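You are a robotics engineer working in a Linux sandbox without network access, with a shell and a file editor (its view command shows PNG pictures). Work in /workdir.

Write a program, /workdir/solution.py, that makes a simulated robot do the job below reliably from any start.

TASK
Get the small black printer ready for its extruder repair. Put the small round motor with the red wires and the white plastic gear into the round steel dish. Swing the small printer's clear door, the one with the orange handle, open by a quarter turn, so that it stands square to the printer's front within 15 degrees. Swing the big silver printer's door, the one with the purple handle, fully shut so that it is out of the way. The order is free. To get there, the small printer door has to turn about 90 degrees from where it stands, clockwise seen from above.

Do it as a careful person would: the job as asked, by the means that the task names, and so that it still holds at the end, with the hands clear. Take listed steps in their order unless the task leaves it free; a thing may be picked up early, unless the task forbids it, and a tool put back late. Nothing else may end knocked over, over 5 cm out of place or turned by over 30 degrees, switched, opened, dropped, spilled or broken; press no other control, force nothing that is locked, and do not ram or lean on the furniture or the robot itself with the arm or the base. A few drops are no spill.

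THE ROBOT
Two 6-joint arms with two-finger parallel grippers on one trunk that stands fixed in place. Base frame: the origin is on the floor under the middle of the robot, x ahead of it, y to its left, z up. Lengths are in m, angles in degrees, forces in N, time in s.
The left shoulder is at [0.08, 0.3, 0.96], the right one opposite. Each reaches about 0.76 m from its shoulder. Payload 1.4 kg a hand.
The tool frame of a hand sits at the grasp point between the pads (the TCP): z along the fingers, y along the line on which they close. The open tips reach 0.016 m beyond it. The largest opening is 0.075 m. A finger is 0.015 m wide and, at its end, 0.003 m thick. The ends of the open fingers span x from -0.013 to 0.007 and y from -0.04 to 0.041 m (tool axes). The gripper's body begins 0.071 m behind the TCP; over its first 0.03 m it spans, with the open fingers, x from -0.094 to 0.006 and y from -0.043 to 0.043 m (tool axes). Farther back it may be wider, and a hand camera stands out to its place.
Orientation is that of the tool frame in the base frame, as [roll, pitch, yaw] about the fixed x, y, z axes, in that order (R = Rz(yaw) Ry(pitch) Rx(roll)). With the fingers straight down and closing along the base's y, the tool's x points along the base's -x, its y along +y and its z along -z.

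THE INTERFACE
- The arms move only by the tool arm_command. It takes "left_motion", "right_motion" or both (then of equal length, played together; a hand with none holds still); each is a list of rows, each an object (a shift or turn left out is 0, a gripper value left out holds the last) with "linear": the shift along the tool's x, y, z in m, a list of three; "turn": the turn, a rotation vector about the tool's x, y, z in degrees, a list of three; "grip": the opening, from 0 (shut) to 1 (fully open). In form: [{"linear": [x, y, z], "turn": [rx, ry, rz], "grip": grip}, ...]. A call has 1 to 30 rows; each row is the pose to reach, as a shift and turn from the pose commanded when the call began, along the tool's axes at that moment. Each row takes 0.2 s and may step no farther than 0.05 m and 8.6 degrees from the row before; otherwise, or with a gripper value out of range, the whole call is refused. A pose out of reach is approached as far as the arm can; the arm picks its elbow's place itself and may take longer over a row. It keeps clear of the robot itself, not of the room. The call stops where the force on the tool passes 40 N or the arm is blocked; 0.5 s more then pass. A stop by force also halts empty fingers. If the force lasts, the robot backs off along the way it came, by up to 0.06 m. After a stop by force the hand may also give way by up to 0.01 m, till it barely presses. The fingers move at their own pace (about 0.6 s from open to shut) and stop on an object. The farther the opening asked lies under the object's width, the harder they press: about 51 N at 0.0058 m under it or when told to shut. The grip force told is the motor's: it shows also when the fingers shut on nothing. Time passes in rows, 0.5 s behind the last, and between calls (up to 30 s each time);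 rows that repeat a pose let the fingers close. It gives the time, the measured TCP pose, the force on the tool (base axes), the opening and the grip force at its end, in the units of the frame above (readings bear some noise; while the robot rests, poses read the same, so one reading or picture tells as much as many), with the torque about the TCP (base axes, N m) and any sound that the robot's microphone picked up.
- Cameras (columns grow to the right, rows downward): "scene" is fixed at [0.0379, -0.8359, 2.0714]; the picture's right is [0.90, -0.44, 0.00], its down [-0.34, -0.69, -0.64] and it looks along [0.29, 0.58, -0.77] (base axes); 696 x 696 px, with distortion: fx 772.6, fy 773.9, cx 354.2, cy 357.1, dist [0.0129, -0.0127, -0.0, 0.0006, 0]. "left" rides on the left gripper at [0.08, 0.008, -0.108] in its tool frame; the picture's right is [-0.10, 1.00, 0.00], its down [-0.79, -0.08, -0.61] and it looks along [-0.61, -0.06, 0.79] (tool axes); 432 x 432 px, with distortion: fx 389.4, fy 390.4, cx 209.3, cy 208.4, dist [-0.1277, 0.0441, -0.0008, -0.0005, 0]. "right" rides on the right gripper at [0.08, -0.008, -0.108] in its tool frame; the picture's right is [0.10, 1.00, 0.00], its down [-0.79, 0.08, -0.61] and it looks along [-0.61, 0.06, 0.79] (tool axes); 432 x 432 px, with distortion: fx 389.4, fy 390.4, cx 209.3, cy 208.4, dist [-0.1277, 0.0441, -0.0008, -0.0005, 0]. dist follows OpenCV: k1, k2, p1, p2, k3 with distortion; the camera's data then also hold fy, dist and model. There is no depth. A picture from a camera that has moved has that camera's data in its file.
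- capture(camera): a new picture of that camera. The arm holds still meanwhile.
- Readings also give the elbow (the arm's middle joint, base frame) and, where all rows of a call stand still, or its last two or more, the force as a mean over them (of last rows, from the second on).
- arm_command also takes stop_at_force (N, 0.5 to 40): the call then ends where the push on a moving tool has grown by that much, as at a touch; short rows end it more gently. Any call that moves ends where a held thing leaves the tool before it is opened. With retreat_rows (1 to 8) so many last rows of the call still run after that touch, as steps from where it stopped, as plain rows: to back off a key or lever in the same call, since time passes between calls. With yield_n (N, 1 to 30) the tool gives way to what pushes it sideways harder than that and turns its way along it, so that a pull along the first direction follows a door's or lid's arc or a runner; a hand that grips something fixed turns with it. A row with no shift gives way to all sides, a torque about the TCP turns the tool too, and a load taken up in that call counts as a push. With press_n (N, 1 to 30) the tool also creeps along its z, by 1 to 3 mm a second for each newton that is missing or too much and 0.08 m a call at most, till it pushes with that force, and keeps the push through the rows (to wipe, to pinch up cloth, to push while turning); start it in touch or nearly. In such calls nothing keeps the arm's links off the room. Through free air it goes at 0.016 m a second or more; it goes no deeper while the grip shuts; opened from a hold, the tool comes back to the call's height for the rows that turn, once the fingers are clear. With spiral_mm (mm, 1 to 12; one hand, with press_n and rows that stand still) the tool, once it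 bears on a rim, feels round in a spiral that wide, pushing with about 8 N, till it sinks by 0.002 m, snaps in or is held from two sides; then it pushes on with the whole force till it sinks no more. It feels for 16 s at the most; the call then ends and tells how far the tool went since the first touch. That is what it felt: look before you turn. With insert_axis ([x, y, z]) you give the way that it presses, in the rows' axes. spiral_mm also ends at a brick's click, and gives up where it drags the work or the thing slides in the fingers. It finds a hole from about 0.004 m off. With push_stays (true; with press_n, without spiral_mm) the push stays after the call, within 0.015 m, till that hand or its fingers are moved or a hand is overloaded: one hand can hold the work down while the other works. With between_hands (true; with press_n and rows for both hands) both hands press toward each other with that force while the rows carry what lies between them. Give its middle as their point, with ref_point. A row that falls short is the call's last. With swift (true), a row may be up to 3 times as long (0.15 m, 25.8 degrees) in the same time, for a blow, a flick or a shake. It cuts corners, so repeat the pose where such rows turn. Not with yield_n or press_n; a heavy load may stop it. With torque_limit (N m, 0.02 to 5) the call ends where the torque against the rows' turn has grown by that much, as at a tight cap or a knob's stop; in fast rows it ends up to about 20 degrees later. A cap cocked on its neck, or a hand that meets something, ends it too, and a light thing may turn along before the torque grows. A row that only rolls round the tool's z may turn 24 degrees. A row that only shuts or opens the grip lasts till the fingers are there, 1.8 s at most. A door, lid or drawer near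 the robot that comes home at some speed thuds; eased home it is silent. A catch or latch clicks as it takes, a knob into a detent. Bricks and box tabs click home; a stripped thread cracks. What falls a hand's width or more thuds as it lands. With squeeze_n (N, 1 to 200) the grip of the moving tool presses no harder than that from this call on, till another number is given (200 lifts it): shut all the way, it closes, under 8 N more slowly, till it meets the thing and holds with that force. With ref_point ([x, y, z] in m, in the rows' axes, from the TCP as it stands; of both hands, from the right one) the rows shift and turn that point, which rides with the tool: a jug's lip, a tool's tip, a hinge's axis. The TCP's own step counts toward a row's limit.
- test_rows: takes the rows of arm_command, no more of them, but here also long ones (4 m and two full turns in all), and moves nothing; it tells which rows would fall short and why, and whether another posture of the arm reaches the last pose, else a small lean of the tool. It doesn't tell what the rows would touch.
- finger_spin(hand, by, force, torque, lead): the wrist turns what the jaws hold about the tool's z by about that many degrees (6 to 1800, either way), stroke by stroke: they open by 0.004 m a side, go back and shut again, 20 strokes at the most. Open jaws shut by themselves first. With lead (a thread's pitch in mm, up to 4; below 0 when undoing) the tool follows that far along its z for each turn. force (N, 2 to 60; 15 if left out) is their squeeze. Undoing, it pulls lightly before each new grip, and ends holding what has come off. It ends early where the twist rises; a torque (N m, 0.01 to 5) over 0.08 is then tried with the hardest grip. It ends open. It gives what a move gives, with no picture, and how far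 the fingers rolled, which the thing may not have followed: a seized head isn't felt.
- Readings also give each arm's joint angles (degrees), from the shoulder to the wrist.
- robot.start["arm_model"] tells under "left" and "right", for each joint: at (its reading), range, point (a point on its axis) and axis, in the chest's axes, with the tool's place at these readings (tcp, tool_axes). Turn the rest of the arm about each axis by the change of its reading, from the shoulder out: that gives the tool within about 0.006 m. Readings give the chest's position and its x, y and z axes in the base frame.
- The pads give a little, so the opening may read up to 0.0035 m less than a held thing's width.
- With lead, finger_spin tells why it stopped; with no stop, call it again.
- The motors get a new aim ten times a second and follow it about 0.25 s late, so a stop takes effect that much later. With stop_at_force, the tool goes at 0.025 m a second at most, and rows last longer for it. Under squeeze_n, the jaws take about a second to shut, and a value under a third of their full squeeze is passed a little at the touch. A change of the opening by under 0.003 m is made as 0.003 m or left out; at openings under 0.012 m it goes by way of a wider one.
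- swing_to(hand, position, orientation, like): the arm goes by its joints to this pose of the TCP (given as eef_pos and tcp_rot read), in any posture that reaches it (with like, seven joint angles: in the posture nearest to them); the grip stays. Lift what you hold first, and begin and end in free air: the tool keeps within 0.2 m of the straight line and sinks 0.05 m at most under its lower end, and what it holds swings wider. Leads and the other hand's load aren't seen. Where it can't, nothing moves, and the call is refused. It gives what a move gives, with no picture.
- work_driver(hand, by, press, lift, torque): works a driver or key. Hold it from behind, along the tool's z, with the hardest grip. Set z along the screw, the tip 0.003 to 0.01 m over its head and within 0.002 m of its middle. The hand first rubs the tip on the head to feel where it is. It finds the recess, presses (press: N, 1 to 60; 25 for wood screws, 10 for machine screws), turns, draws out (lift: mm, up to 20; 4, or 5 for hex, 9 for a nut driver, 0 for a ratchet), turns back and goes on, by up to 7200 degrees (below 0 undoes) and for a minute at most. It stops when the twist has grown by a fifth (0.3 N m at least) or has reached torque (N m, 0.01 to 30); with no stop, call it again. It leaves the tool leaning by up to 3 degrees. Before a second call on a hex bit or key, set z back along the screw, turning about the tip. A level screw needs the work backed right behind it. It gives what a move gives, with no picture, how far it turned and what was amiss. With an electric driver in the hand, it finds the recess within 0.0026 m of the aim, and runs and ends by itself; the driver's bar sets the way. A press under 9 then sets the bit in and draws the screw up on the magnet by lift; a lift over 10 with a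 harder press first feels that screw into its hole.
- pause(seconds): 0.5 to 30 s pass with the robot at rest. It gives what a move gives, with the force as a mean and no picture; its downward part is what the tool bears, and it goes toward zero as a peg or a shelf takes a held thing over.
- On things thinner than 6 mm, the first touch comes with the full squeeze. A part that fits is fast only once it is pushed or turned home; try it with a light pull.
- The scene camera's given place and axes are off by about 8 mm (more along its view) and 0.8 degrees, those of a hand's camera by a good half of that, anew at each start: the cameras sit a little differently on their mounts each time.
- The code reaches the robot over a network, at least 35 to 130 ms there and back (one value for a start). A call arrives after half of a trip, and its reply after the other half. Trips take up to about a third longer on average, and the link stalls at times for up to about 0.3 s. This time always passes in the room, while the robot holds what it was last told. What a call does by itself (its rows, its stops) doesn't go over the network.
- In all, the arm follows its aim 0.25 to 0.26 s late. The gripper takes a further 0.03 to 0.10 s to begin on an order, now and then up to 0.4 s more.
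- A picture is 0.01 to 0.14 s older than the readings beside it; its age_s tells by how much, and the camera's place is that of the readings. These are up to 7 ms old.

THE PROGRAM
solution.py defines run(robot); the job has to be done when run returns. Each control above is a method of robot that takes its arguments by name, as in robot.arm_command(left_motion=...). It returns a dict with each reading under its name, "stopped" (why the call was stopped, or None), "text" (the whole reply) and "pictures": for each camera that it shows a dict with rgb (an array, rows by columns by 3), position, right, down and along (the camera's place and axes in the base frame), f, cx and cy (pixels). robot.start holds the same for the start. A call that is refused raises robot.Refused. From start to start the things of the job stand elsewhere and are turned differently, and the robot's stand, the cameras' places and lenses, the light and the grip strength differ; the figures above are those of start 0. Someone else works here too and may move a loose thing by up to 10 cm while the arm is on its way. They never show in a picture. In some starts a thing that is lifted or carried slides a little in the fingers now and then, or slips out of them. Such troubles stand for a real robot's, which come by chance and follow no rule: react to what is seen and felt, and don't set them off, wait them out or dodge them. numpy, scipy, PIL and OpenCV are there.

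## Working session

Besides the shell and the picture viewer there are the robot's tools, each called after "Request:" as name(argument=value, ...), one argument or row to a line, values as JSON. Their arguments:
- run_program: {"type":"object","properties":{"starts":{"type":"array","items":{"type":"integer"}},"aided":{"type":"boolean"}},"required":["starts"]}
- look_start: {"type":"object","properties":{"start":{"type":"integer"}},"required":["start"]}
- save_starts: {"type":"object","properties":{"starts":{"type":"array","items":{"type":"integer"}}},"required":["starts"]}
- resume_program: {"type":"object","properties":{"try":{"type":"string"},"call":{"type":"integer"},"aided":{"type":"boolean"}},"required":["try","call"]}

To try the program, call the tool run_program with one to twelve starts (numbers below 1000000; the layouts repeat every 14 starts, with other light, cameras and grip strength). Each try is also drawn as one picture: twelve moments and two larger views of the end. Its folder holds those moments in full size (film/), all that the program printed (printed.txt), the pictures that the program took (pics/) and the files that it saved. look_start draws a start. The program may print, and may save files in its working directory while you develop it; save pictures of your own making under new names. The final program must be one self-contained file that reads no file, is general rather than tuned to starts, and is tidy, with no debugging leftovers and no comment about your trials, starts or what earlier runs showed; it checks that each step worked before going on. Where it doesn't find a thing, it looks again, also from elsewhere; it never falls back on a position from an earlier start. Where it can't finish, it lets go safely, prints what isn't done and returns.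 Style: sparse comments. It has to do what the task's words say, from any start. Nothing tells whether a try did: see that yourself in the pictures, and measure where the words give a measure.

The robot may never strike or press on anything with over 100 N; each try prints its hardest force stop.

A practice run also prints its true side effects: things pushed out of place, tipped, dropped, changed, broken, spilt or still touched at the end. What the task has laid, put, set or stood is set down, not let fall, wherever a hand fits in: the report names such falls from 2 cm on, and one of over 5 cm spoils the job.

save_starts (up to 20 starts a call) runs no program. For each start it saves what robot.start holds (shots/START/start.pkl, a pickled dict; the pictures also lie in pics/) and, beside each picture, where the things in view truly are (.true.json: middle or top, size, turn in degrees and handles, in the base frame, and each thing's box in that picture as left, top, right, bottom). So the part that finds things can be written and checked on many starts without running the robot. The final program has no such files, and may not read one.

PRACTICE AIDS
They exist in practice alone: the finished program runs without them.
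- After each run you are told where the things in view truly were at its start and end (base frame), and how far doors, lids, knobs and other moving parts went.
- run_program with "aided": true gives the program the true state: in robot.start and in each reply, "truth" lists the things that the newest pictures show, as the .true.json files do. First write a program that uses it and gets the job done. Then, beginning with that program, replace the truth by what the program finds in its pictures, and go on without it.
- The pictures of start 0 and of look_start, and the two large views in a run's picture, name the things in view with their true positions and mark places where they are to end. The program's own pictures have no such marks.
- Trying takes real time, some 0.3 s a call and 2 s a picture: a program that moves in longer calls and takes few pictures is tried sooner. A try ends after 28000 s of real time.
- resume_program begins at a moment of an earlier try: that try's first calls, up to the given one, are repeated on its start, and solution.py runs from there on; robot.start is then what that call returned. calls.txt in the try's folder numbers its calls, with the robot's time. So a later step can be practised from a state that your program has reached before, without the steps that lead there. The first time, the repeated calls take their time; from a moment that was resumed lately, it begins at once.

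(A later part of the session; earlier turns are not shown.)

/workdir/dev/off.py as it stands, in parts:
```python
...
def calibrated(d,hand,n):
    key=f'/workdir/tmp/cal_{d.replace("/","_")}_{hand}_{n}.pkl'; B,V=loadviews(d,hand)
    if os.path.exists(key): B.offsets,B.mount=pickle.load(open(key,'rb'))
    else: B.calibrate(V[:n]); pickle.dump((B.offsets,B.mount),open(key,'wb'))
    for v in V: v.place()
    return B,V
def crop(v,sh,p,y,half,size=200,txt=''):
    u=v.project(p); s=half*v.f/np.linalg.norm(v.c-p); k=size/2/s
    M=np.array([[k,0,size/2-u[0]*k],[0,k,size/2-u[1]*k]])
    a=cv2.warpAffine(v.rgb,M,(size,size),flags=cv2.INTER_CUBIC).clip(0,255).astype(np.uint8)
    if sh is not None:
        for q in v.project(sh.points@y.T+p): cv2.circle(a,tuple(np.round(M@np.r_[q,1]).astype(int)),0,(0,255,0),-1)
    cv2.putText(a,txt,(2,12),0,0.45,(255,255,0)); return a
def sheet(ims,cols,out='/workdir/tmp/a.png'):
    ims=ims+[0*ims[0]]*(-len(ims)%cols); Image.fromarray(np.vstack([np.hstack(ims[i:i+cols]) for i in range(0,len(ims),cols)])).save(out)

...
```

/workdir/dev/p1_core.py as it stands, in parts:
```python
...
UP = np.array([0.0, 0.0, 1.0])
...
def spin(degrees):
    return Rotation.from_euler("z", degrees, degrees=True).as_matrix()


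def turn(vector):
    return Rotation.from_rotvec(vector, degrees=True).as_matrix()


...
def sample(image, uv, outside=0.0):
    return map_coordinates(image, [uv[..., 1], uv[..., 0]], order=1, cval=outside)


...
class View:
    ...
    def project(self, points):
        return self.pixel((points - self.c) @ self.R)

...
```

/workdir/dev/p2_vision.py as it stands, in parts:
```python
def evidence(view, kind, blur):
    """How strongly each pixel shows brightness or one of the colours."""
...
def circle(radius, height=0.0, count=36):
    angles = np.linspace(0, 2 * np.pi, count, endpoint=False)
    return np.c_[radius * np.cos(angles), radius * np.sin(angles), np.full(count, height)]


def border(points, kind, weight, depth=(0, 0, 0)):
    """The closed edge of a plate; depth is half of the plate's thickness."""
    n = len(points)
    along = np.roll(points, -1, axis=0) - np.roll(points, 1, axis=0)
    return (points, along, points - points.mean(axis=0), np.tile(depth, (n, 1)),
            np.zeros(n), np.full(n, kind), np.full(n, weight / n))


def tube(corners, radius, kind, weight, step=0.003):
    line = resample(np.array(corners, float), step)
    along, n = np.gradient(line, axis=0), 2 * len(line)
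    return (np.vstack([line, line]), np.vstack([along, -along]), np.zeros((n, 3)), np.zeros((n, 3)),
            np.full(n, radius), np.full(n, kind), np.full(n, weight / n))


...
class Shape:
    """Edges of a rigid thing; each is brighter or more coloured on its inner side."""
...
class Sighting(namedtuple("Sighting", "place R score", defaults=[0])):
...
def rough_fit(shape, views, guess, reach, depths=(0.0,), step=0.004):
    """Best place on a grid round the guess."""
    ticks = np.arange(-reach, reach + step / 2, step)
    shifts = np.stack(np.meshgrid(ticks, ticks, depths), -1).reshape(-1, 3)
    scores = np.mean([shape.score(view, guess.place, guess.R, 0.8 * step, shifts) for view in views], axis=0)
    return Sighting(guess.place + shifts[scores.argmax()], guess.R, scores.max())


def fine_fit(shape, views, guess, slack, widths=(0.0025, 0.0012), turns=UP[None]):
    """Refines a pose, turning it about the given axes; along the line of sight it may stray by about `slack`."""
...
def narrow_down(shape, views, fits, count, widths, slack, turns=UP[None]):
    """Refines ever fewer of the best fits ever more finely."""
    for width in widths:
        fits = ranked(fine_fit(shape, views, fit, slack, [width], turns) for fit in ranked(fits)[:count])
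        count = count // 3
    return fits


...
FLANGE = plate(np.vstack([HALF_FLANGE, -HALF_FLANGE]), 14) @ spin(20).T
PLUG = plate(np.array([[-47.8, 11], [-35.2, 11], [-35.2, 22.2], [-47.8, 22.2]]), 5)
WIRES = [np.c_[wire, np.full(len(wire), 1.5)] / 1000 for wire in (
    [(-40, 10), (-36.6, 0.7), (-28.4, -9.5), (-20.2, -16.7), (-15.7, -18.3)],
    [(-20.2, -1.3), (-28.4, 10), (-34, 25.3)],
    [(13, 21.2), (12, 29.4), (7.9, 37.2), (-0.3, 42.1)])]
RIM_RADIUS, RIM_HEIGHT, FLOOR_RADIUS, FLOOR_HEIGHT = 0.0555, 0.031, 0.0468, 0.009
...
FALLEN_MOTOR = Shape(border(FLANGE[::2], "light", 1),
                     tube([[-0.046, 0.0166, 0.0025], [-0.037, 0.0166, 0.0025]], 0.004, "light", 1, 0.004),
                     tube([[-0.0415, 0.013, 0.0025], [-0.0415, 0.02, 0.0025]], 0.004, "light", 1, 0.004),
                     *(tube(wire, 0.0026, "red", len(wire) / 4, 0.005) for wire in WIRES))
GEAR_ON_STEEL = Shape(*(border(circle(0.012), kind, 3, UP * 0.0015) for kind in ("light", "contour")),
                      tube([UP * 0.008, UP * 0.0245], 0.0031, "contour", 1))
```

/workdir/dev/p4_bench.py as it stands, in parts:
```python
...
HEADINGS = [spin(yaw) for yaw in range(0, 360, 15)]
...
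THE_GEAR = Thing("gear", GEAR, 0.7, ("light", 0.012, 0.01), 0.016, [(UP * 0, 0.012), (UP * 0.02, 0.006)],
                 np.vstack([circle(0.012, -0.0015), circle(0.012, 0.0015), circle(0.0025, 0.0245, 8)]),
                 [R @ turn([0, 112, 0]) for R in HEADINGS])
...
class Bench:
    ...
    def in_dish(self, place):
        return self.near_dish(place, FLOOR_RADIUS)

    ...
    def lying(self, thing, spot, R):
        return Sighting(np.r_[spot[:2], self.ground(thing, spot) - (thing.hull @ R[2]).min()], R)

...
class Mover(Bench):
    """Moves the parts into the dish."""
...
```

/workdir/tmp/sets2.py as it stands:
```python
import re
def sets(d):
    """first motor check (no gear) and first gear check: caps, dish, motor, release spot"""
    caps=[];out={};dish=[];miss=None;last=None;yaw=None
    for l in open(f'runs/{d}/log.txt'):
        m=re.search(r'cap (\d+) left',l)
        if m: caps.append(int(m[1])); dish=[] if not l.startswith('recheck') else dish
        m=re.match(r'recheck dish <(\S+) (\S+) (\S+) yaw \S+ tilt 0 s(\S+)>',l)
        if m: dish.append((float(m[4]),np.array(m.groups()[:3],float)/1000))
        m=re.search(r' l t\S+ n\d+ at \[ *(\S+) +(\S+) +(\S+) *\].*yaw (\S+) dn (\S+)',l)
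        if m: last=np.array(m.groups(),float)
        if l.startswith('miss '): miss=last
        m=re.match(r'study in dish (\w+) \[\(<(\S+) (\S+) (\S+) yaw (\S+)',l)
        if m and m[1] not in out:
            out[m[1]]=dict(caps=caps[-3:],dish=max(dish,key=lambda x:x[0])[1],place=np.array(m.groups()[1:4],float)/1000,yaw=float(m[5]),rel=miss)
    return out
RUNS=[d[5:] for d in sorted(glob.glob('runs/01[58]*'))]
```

View /workdir/tmp/a.png

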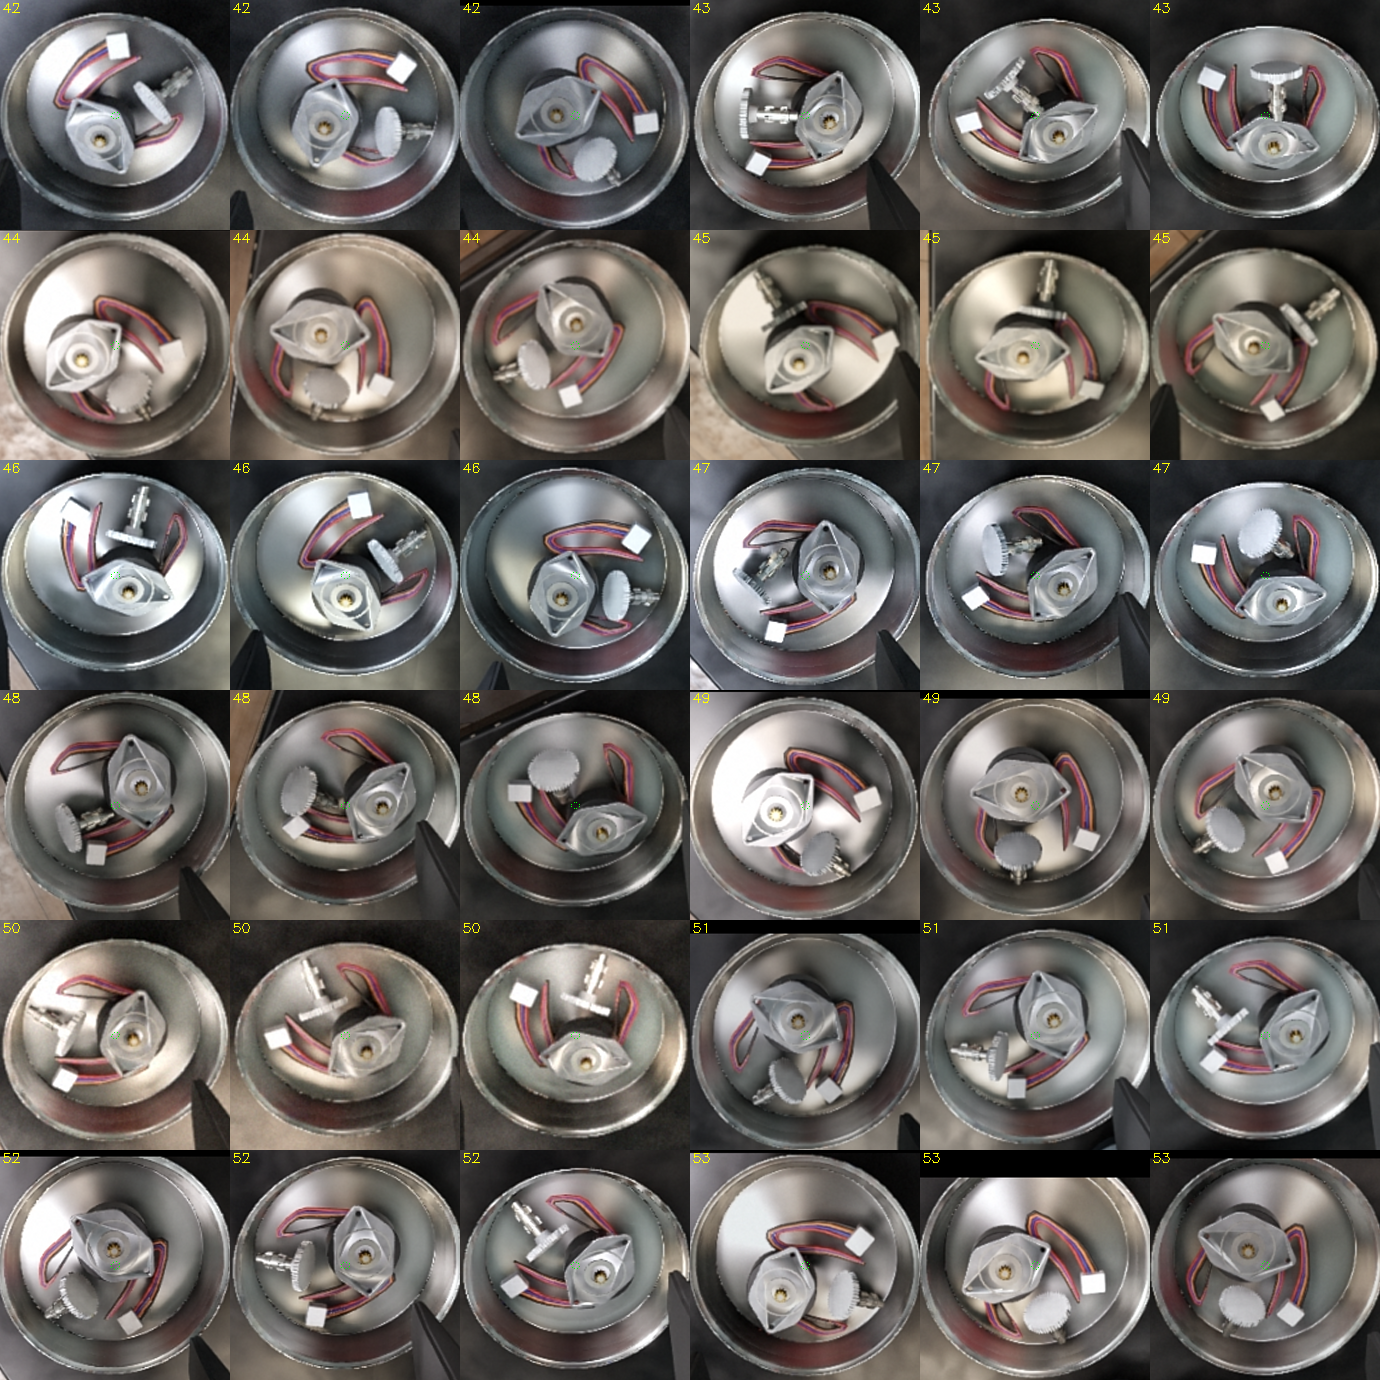

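```bash
cd /workdir && cat > tmp/g6.py <<'E'
exec(open('/workdir/dev/off.py').read()); exec(open('tmp/sets2.py').read())
import types
disc=lambda k,w=3: border(circle(0.012), k, w, UP * 0.0015)
shaft=lambda k,w,r=0.0031,a=0.008: tube([UP * a, UP * 0.0245], r, k, w)
SH={'A':GEAR_ON_STEEL,
    'B':Shape(disc('contour'),shaft('contour',1)),
    'C':Shape(disc('contour'),shaft('contour',1),shaft('edge',1)),
    'D':Shape(disc('contour',2),shaft('contour',1),shaft('edge',2,0.0036,0.006)),
    'E':Shape(disc('contour',2),shaft('edge',1,0.0036,0.006),border(circle(0.013),'edge',1,UP*0.002))}
res={k:([],[]) for k in SH}
for d in RUNS[int(sys.argv[1])::2]:
    S=sets(d); B,V=calibrated('runs/'+d,'left',6); g,m=S['gear'],S['motor']
    M=Mover(types.SimpleNamespace(body=B)); M.known=dict.fromkeys(['dish','motor','gear','glue stick'])
    line=d[9:]
    for k,sh in SH.items():
        o=[]
        for s in (g,m):
            vs=[V[c] for c in s['caps']]; M.level=s['dish'][2]; M.known['dish']=Sighting(s['dish'],np.eye(3))
            spot=g['rel'][:3]/1000
            R0=[spin(g['rel'][3]+a+b)@turn([0,t,0]) for a in (0,180) for b in (-20,0,20) for t in (112,85)]
            fits=[rough_fit(sh,vs,M.lying(THE_GEAR,spot,R),0.009,step=0.003) for R in R0]
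            f=narrow_down(sh,vs,fits,6,(0.002,0.0012),0.004)[0]; o.append(f.score)
        line+='  %s %.2f/%.2f'%(k,*o)
    print(line,flush=True)
E
(python3 tmp/g6.py 0 > tmp/o0.txt & python3 tmp/g6.py 1 > tmp/o1.txt; wait); sort tmp/o0.txt tmp/o1.txt
```

```text
29  A 0.55/0.58  B 0.59/0.73  C 0.53/0.54  D 0.43/0.53  E 0.59/0.49
30  A 0.44/0.38  B 0.49/0.53  C 0.43/0.41  D 0.40/0.44  E 0.38/0.41
33  A 0.47/0.48  B 0.49/0.69  C 0.43/0.56  D 0.39/0.45  E 0.39/0.41
35  A 0.51/0.36  B 0.61/0.41  C 0.52/0.38  D 0.41/0.31  E 0.52/0.41
36  A 0.57/0.36  B 0.61/0.55  C 0.52/0.42  D 0.50/0.36  E 0.46/0.26
37  A 0.57/0.36  B 0.61/0.57  C 0.56/0.42  D 0.54/0.50  E 0.58/0.39
39  A 0.62/0.28  B 0.59/0.49  C 0.51/0.52  D 0.39/0.34  E 0.54/0.47
40  A 0.70/0.33  B 0.69/0.53  C 0.61/0.43  D 0.51/0.45  E 0.66/0.40
42  A 0.75/0.31  B 0.74/0.50  C 0.65/0.46  D 0.53/0.45  E 0.64/0.34
43  A 0.46/0.40  B 0.60/0.65  C 0.53/0.53  D 0.54/0.41  E 0.59/0.41
44  A 0.48/0.43  B 0.55/0.47  C 0.47/0.40  D 0.40/0.30  E 0.52/0.35
45  A 0.69/0.39  B 0.65/0.53  C 0.62/0.40  D 0.59/0.33  E 0.56/0.41
46  A 0.81/0.25  B 0.77/0.49  C 0.68/0.44  D 0.59/0.43  E 0.59/0.31
47  A 0.44/0.46  B 0.55/0.67  C 0.49/0.57  D 0.45/0.45  E 0.52/0.39
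48  A 0.63/0.43  B 0.66/0.74  C 0.55/0.48  D 0.42/0.38  E 0.53/0.37
49  A 0.44/0.38  B 0.54/0.53  C 0.47/0.45  D 0.37/0.39  E 0.50/0.43
50  A 0.55/0.39  B 0.61/0.58  C 0.54/0.45  D 0.52/0.33  E 0.52/0.33
51  A 0.46/0.41  B 0.63/0.68  C 0.54/0.54  D 0.51/0.33  E 0.50/0.41
52  A 0.59/0.37  B 0.64/0.54  C 0.58/0.40  D 0.49/0.42  E 0.56/0.35
53  A 0.57/0.46  B 0.56/0.52  C 0.47/0.48  D 0.41/0.40  E 0.52/0.49
```

```bash
cd /workdir && cat > tmp/g7.py <<'E'
exec(open('/workdir/dev/off.py').read()); exec(open('tmp/sets2.py').read())
import types
disc=lambda k,w=3: border(circle(0.012), k, w, UP * 0.0015)
shaft=lambda k,w,r=0.0031,a=0.008: tube([UP * a, UP * 0.0245], r, k, w)
SH={'B':Shape(disc('contour'),shaft('contour',1)),
    'F':Shape(disc('contour',2),shaft('contour',1,0.0034,0.005))}
def blank(view,dish,motor):
    def px(points,seen): return np.round(view.project(points @ seen.R.T + seen.place)).astype(np.int32)
    mask=(evidence(view,'red',1)>0.3).astype(np.uint8)
    cv2.polylines(mask,[px(circle(FLOOR_RADIUS,FLOOR_HEIGHT),dish),px(circle(RIM_RADIUS,RIM_HEIGHT),dish),px(circle(RIM_RADIUS-0.003,RIM_HEIGHT-.002),dish)],True,1)
    cv2.polylines(mask,[px(w,motor) for w in WIRES],False,1,3)
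    for part in (np.vstack([circle(0.018),circle(0.018,0.012),FLANGE]),np.vstack([PLUG,PLUG*[1,1,0]])):
        cv2.fillConvexPoly(mask,cv2.convexHull(px(part,motor)),1)
    evidence(view,'contour',1)
    view.cache={k:v for k,v in view.cache.items() if not (isinstance(k,tuple) and k[0]=='contour')}
    view.cache['contour']=view.cache['contour']*(1-cv2.dilate(mask,np.ones((7,7))))
ims=[]
for d in RUNS[int(sys.argv[1])::2]:
    S=sets(d); B,V=calibrated('runs/'+d,'left',6); g,m=S['gear'],S['motor']
    M=Mover(types.SimpleNamespace(body=B)); M.known=dict.fromkeys(['dish','motor','gear','glue stick'])
    line=d[9:]
    for s in (g,m):
        vs=[V[c] for c in s['caps']]; D=Sighting(s['dish'],np.eye(3))
        mo=Sighting(m['place']+s['dish']-m['dish'],spin(m['yaw']))
        mo=fine_fit(FALLEN_MOTOR,vs,rough_fit(FALLEN_MOTOR,vs,mo,0.006,step=0.003),0.004); s['mo']=mo
        for v in vs: blank(v,D,mo)
    for k,sh in SH.items():
        o=[]
        for s in (g,m):
            vs=[V[c] for c in s['caps']]; M.level=s['dish'][2]; M.known['dish']=Sighting(s['dish'],np.eye(3)); M.known['motor']=s['mo']
            room=lambda seen: M.room(THE_GEAR.hull @ seen.R.T + seen.place, THE_GEAR, True)
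            spots = np.mgrid[-36:37:9, -36:37:9, 0:1].reshape(3, -1).T / 1000 + s['dish']
            rests=[R@turn([0,t,0]) for R in HEADINGS for t in (112,85)]+[np.eye(3)]
            guesses=[M.lying(THE_GEAR,p,R) for p in spots if M.in_dish(p) for R in rests]
            fits=[rough_fit(sh,vs,x,0.003,step=0.003) for x in guesses if room(x)>-0.009]
            f=narrow_down(sh,vs,fits,27,(0.002,0.0012),0.004)[0]; o+=[f.score,room(f)*1000]
            if k=='B':
                v=vs[1]; rgb=v.rgb; v.rgb=np.clip(rgb*0.6+np.abs(v.cache['contour'])[...,None]*[70,0,0],0,255).astype(np.float32)
                ims.append(crop(v,sh,f.place,f.R,0.05,170,d[9:]+' %.2f'%f.score)); v.rgb=rgb
        line+='  %s %.2f(%.0f)/%.2f(%.0f)'%(k,*o)
    print(line,flush=True)
sheet(ims,8,f'tmp/a{sys.argv[1]}.png')
E
time (python3 tmp/g7.py 0 > tmp/o0.txt & python3 tmp/g7.py 1 > tmp/o1.txt; wait); sort tmp/o0.txt tmp/o1.txt; python3 -c "
from PIL import Image;import numpy as np
Image.fromarray(np.vstack([np.array(Image.open(f'/workdir/tmp/a{i}.png')) for i in (0,1)])).save('/workdir/tmp/a.png')"
```

```text
29  B 0.50(0)/0.43(5)  F 0.44(0)/0.38(1)
30  B 0.50(0)/0.38(-5)  F 0.45(0)/0.33(2)
33  B 0.34(-3)/0.43(2)  F 0.33(-2)/0.43(5)
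35  B 0.53(1)/0.39(5)  F 0.49(1)/0.37(5)
36  B 0.53(4)/0.46(5)  F 0.54(4)/0.46(3)
37  B 0.55(2)/0.44(3)  F 0.52(2)/0.40(3)
39  B 0.45(-9)/0.45(1)  F 0.39(4)/0.42(2)
40  B 0.60(4)/0.35(-14)  F 0.52(3)/0.31(-15)
42  B 0.64(4)/0.39(1)  F 0.58(4)/0.38(1)
43  B 0.49(-2)/0.39(5)  F 0.47(-2)/0.41(3)
44  B 0.43(2)/0.37(2)  F 0.39(2)/0.34(5)
45  B 0.39(3)/0.41(-10)  F 0.40(1)/0.38(-10)
46  B 0.67(1)/0.39(-7)  F 0.64(1)/0.36(-8)
47  B 0.51(-0)/0.38(3)  F 0.48(-0)/0.35(3)
48  B 0.52(2)/0.40(1)  F 0.48(2)/0.37(1)
49  B 0.45(2)/0.36(5)  F 0.42(2)/0.36(5)
50  B 0.52(1)/0.39(4)  F 0.54(0)/0.32(1)
51  B 0.52(4)/0.49(5)  F 0.50(4)/0.46(5)
52  B 0.62(4)/0.39(5)  F 0.59(4)/0.35(5)
53  B 0.51(3)/0.41(-2)  F 0.45(3)/0.38(-2)
real	4m6.378s
user	8m2.601s
sys	0m0.823s
```

View /workdir/tmp/a.png

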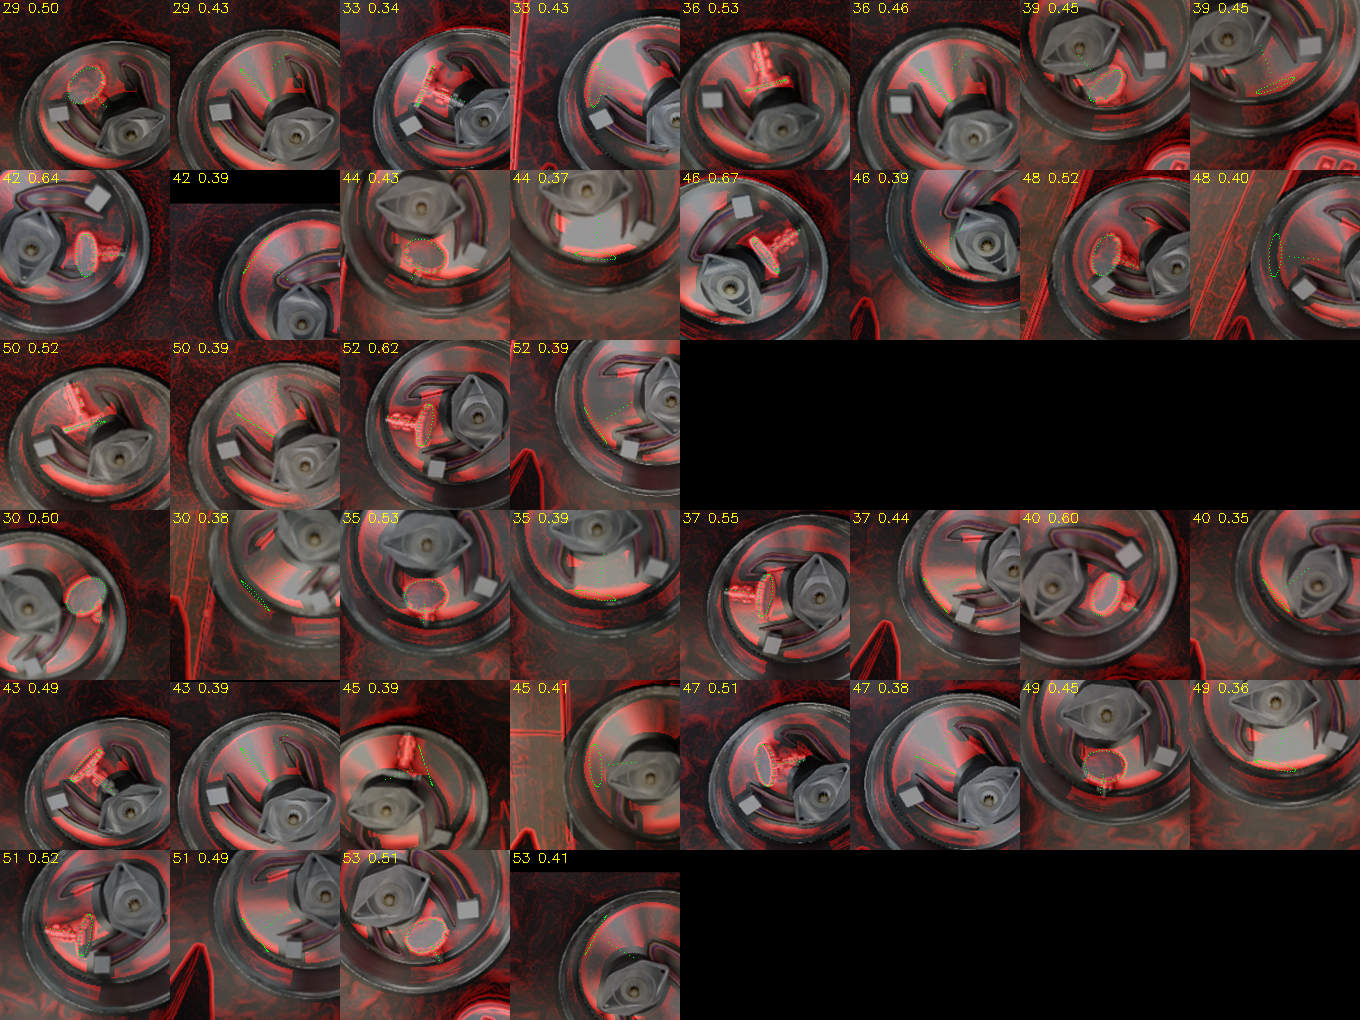

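```bash
cd /workdir && cat > tmp/g8.py <<'E'
exec(open('/workdir/dev/off.py').read()); exec(open('tmp/sets2.py').read())
import types
def grain(view,dish,motor):
    def px(points,seen): return np.round(view.project(points @ seen.R.T + seen.place)).astype(np.int32)
    mask=(evidence(view,'red',1)>0.3).astype(np.uint8)
    cv2.polylines(mask,[px(w,motor) for w in WIRES],False,1,3)
    for part in (np.vstack([circle(0.018),circle(0.018,0.012),FLANGE]),np.vstack([PLUG,PLUG*[1,1,0]])):
        cv2.fillConvexPoly(mask,cv2.convexHull(px(part,motor)),1)
    inside=np.ones_like(mask)
    for ring in (circle(FLOOR_RADIUS,FLOOR_HEIGHT),circle(RIM_RADIUS-0.003,RIM_HEIGHT)):
        inside&=cv2.fillConvexPoly(np.zeros_like(mask),px(ring,dish),1)
    free=cv2.erode(inside*(1-mask)*view.clear.astype(np.uint8),np.ones((K,K)))
    g=np.abs(evidence(view,'light',0.5*S1)-evidence(view,'light',0.5*S2))
    return free*np.clip(g/T-0.5,0,1),free,g
ims=[]; K,S1,S2,T=9,2,4,0.03
for d in RUNS[int(sys.argv[1])::2]:
    S=sets(d); B,V=calibrated('runs/'+d,'left',6); g,m=S['gear'],S['motor']
    line=d[9:]
    for s in (g,m):
        vs=[V[c] for c in s['caps']]; D=Sighting(s['dish'],np.eye(3))
        mo=Sighting(m['place']+s['dish']-m['dish'],spin(m['yaw']))
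        mo=fine_fit(FALLEN_MOTOR,vs,rough_fit(FALLEN_MOTOR,vs,mo,0.006,step=0.003),0.004)
        spots = np.mgrid[-42:43:3, -42:43:3, 20:21].reshape(3, -1).T / 1000 + s['dish']
        sc=[]
        for v in vs:
            G,free,raw=grain(v,D,mo); sig=0.008*v.f/np.linalg.norm(v.c-D.place)
            sc.append(sample(gaussian_filter(G,sig),v.project(spots)))
            if v is vs[1]:
                rgb=v.rgb; v.rgb=np.clip(rgb*(0.4+0.3*free[...,None])+G[...,None]*[200,0,0],0,255).astype(np.float32)
                ims.append(crop(v,None,D.place+UP*0.015,None,0.055,170,d[9:])); v.rgb=rgb; med=np.median(raw[free>0])
        sc=np.array(sc); i=sc.mean(0).argmax()
        line+='   %.2f min %.2f med %.3f'%(sc.mean(0)[i],sc.min(0).max(),med)
    print(line,flush=True)
sheet(ims,8,f'tmp/a{sys.argv[1]}.png')
E
cat > tmp/two.sh <<'E'
cd /workdir; (python3 $1 0 $2 > tmp/o0.txt & python3 $1 1 $2 > tmp/o1.txt; wait); sort tmp/o0.txt tmp/o1.txt; python3 -c "
from PIL import Image;import numpy as np
Image.fromarray(np.vstack([np.array(Image.open(f'/workdir/tmp/a{i}.png')) for i in (0,1)])).save('/workdir/tmp/a.png')"
E
sh tmp/two.sh tmp/g8.py
```

```text
29   0.40 min 0.33 med 0.017   0.11 min 0.07 med 0.011
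30   0.31 min 0.21 med 0.009   0.13 min 0.07 med 0.008
33   0.60 min 0.56 med 0.017   0.14 min 0.06 med 0.009
35   0.40 min 0.37 med 0.009   0.13 min 0.05 med 0.010
36   0.52 min 0.51 med 0.019   0.11 min 0.07 med 0.012
37   0.51 min 0.42 med 0.014   0.10 min 0.09 med 0.009
39   0.38 min 0.31 med 0.009   0.06 min 0.03 med 0.008
40   0.42 min 0.34 med 0.011   0.07 min 0.06 med 0.008
42   0.48 min 0.34 med 0.015   0.15 min 0.08 med 0.008
43   0.58 min 0.54 med 0.014   0.10 min 0.06 med 0.009
44   0.32 min 0.27 med 0.008   0.11 min 0.05 med 0.007
45   0.52 min 0.50 med 0.012   0.10 min 0.09 med 0.008
46   0.54 min 0.49 med 0.011   0.16 min 0.08 med 0.006
47   0.48 min 0.31 med 0.015   0.10 min 0.05 med 0.008
48   0.42 min 0.35 med 0.017   0.12 min 0.11 med 0.008
49   0.38 min 0.37 med 0.008   0.13 min 0.04 med 0.009
50   0.55 min 0.50 med 0.019   0.11 min 0.07 med 0.010
51   0.52 min 0.46 med 0.013   0.12 min 0.07 med 0.008
52   0.54 min 0.43 med 0.013   0.12 min 0.10 med 0.007
53   0.35 min 0.30 med 0.008   0.11 min 0.09 med 0.008
```

View /workdir/tmp/a.png

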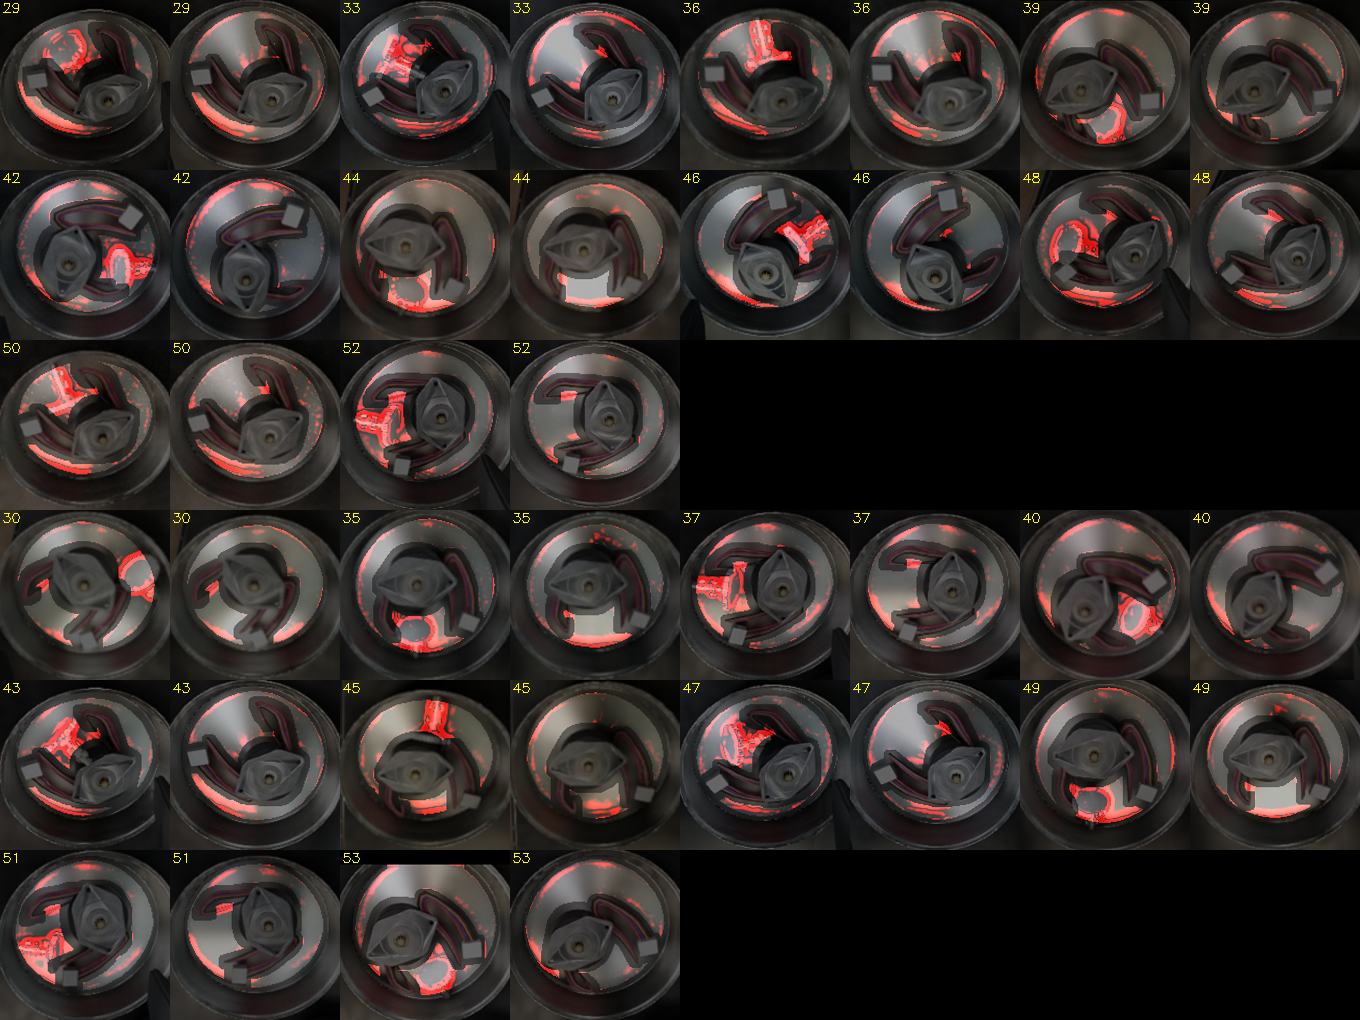

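```bash
cd /workdir && cat > tmp/g9.py <<'E'
exec(open('tmp/g8.py').read().split('ims=[]')[0])
VAR=[(9,2,4,0.03,.008),(7,1,2,0.02,.008),(7,1,2,0.03,.008),(7,2,3,0.02,.008),(9,2,3,0.02,.008),(7,2,4,0.045,.008),(9,2,3,0.02,.010),(7,1,3,0.045,.008)]
out={v:([],[]) for v in VAR}
for d in RUNS:
    S=sets(d); B,V=calibrated('runs/'+d,'left',6); g,m=S['gear'],S['motor']
    for j,s in enumerate((g,m)):
        vs=[V[c] for c in s['caps']]; D=Sighting(s['dish'],np.eye(3))
        mo=Sighting(m['place']+s['dish']-m['dish'],spin(m['yaw']))
        mo=fine_fit(FALLEN_MOTOR,vs,rough_fit(FALLEN_MOTOR,vs,mo,0.006,step=0.003),0.004)
        spots = np.mgrid[-42:43:3, -42:43:3, 20:21].reshape(3, -1).T / 1000 + s['dish']
        for var in VAR:
            K,S1,S2,T,w=var
            sc=np.array([sample(gaussian_filter(grain(v,D,mo)[0],w*v.f/np.linalg.norm(v.c-D.place)),v.project(spots)) for v in vs])
            out[var][j].append((sc.mean(0).max(),sc.min(0).max()))
np.set_printoptions(precision=3)
for v,(a,b) in out.items(): a,b=np.sort(a,0),np.sort(b,0); print(v,'mean',a[:3,0],b[-3:,0],'min',a[:3,1],b[-3:,1])
E
python3 tmp/g9.py
```

```text
(9, 2, 4, 0.03, 0.008) mean [0.307 0.32  0.352] [0.145 0.149 0.164] min [0.211 0.273 0.303] [0.094 0.104 0.112]
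(7, 1, 2, 0.02, 0.008) mean [0.258 0.274 0.289] [0.111 0.117 0.118] min [0.17  0.208 0.228] [0.085 0.09  0.103]
(7, 1, 2, 0.03, 0.008) mean [0.208 0.217 0.224] [0.099 0.101 0.102] min [0.129 0.157 0.161] [0.077 0.077 0.091]
(7, 2, 3, 0.02, 0.008) mean [0.285 0.298 0.307] [0.132 0.134 0.146] min [0.201 0.223 0.26 ] [0.102 0.102 0.123]
(9, 2, 3, 0.02, 0.008) mean [0.26  0.273 0.289] [0.099 0.099 0.105] min [0.17  0.201 0.242] [0.069 0.071 0.084]
(7, 2, 4, 0.045, 0.008) mean [0.284 0.285 0.301] [0.131 0.137 0.148] min [0.202 0.208 0.258] [0.099 0.103 0.122]
(9, 2, 3, 0.02, 0.01) mean [0.201 0.219 0.226] [0.069 0.073 0.078] min [0.13  0.159 0.192] [0.05  0.051 0.062]
(7, 1, 3, 0.045, 0.008) mean [0.254 0.266 0.281] [0.114 0.117 0.12 ] min [0.174 0.195 0.216] [0.09  0.095 0.099]
```

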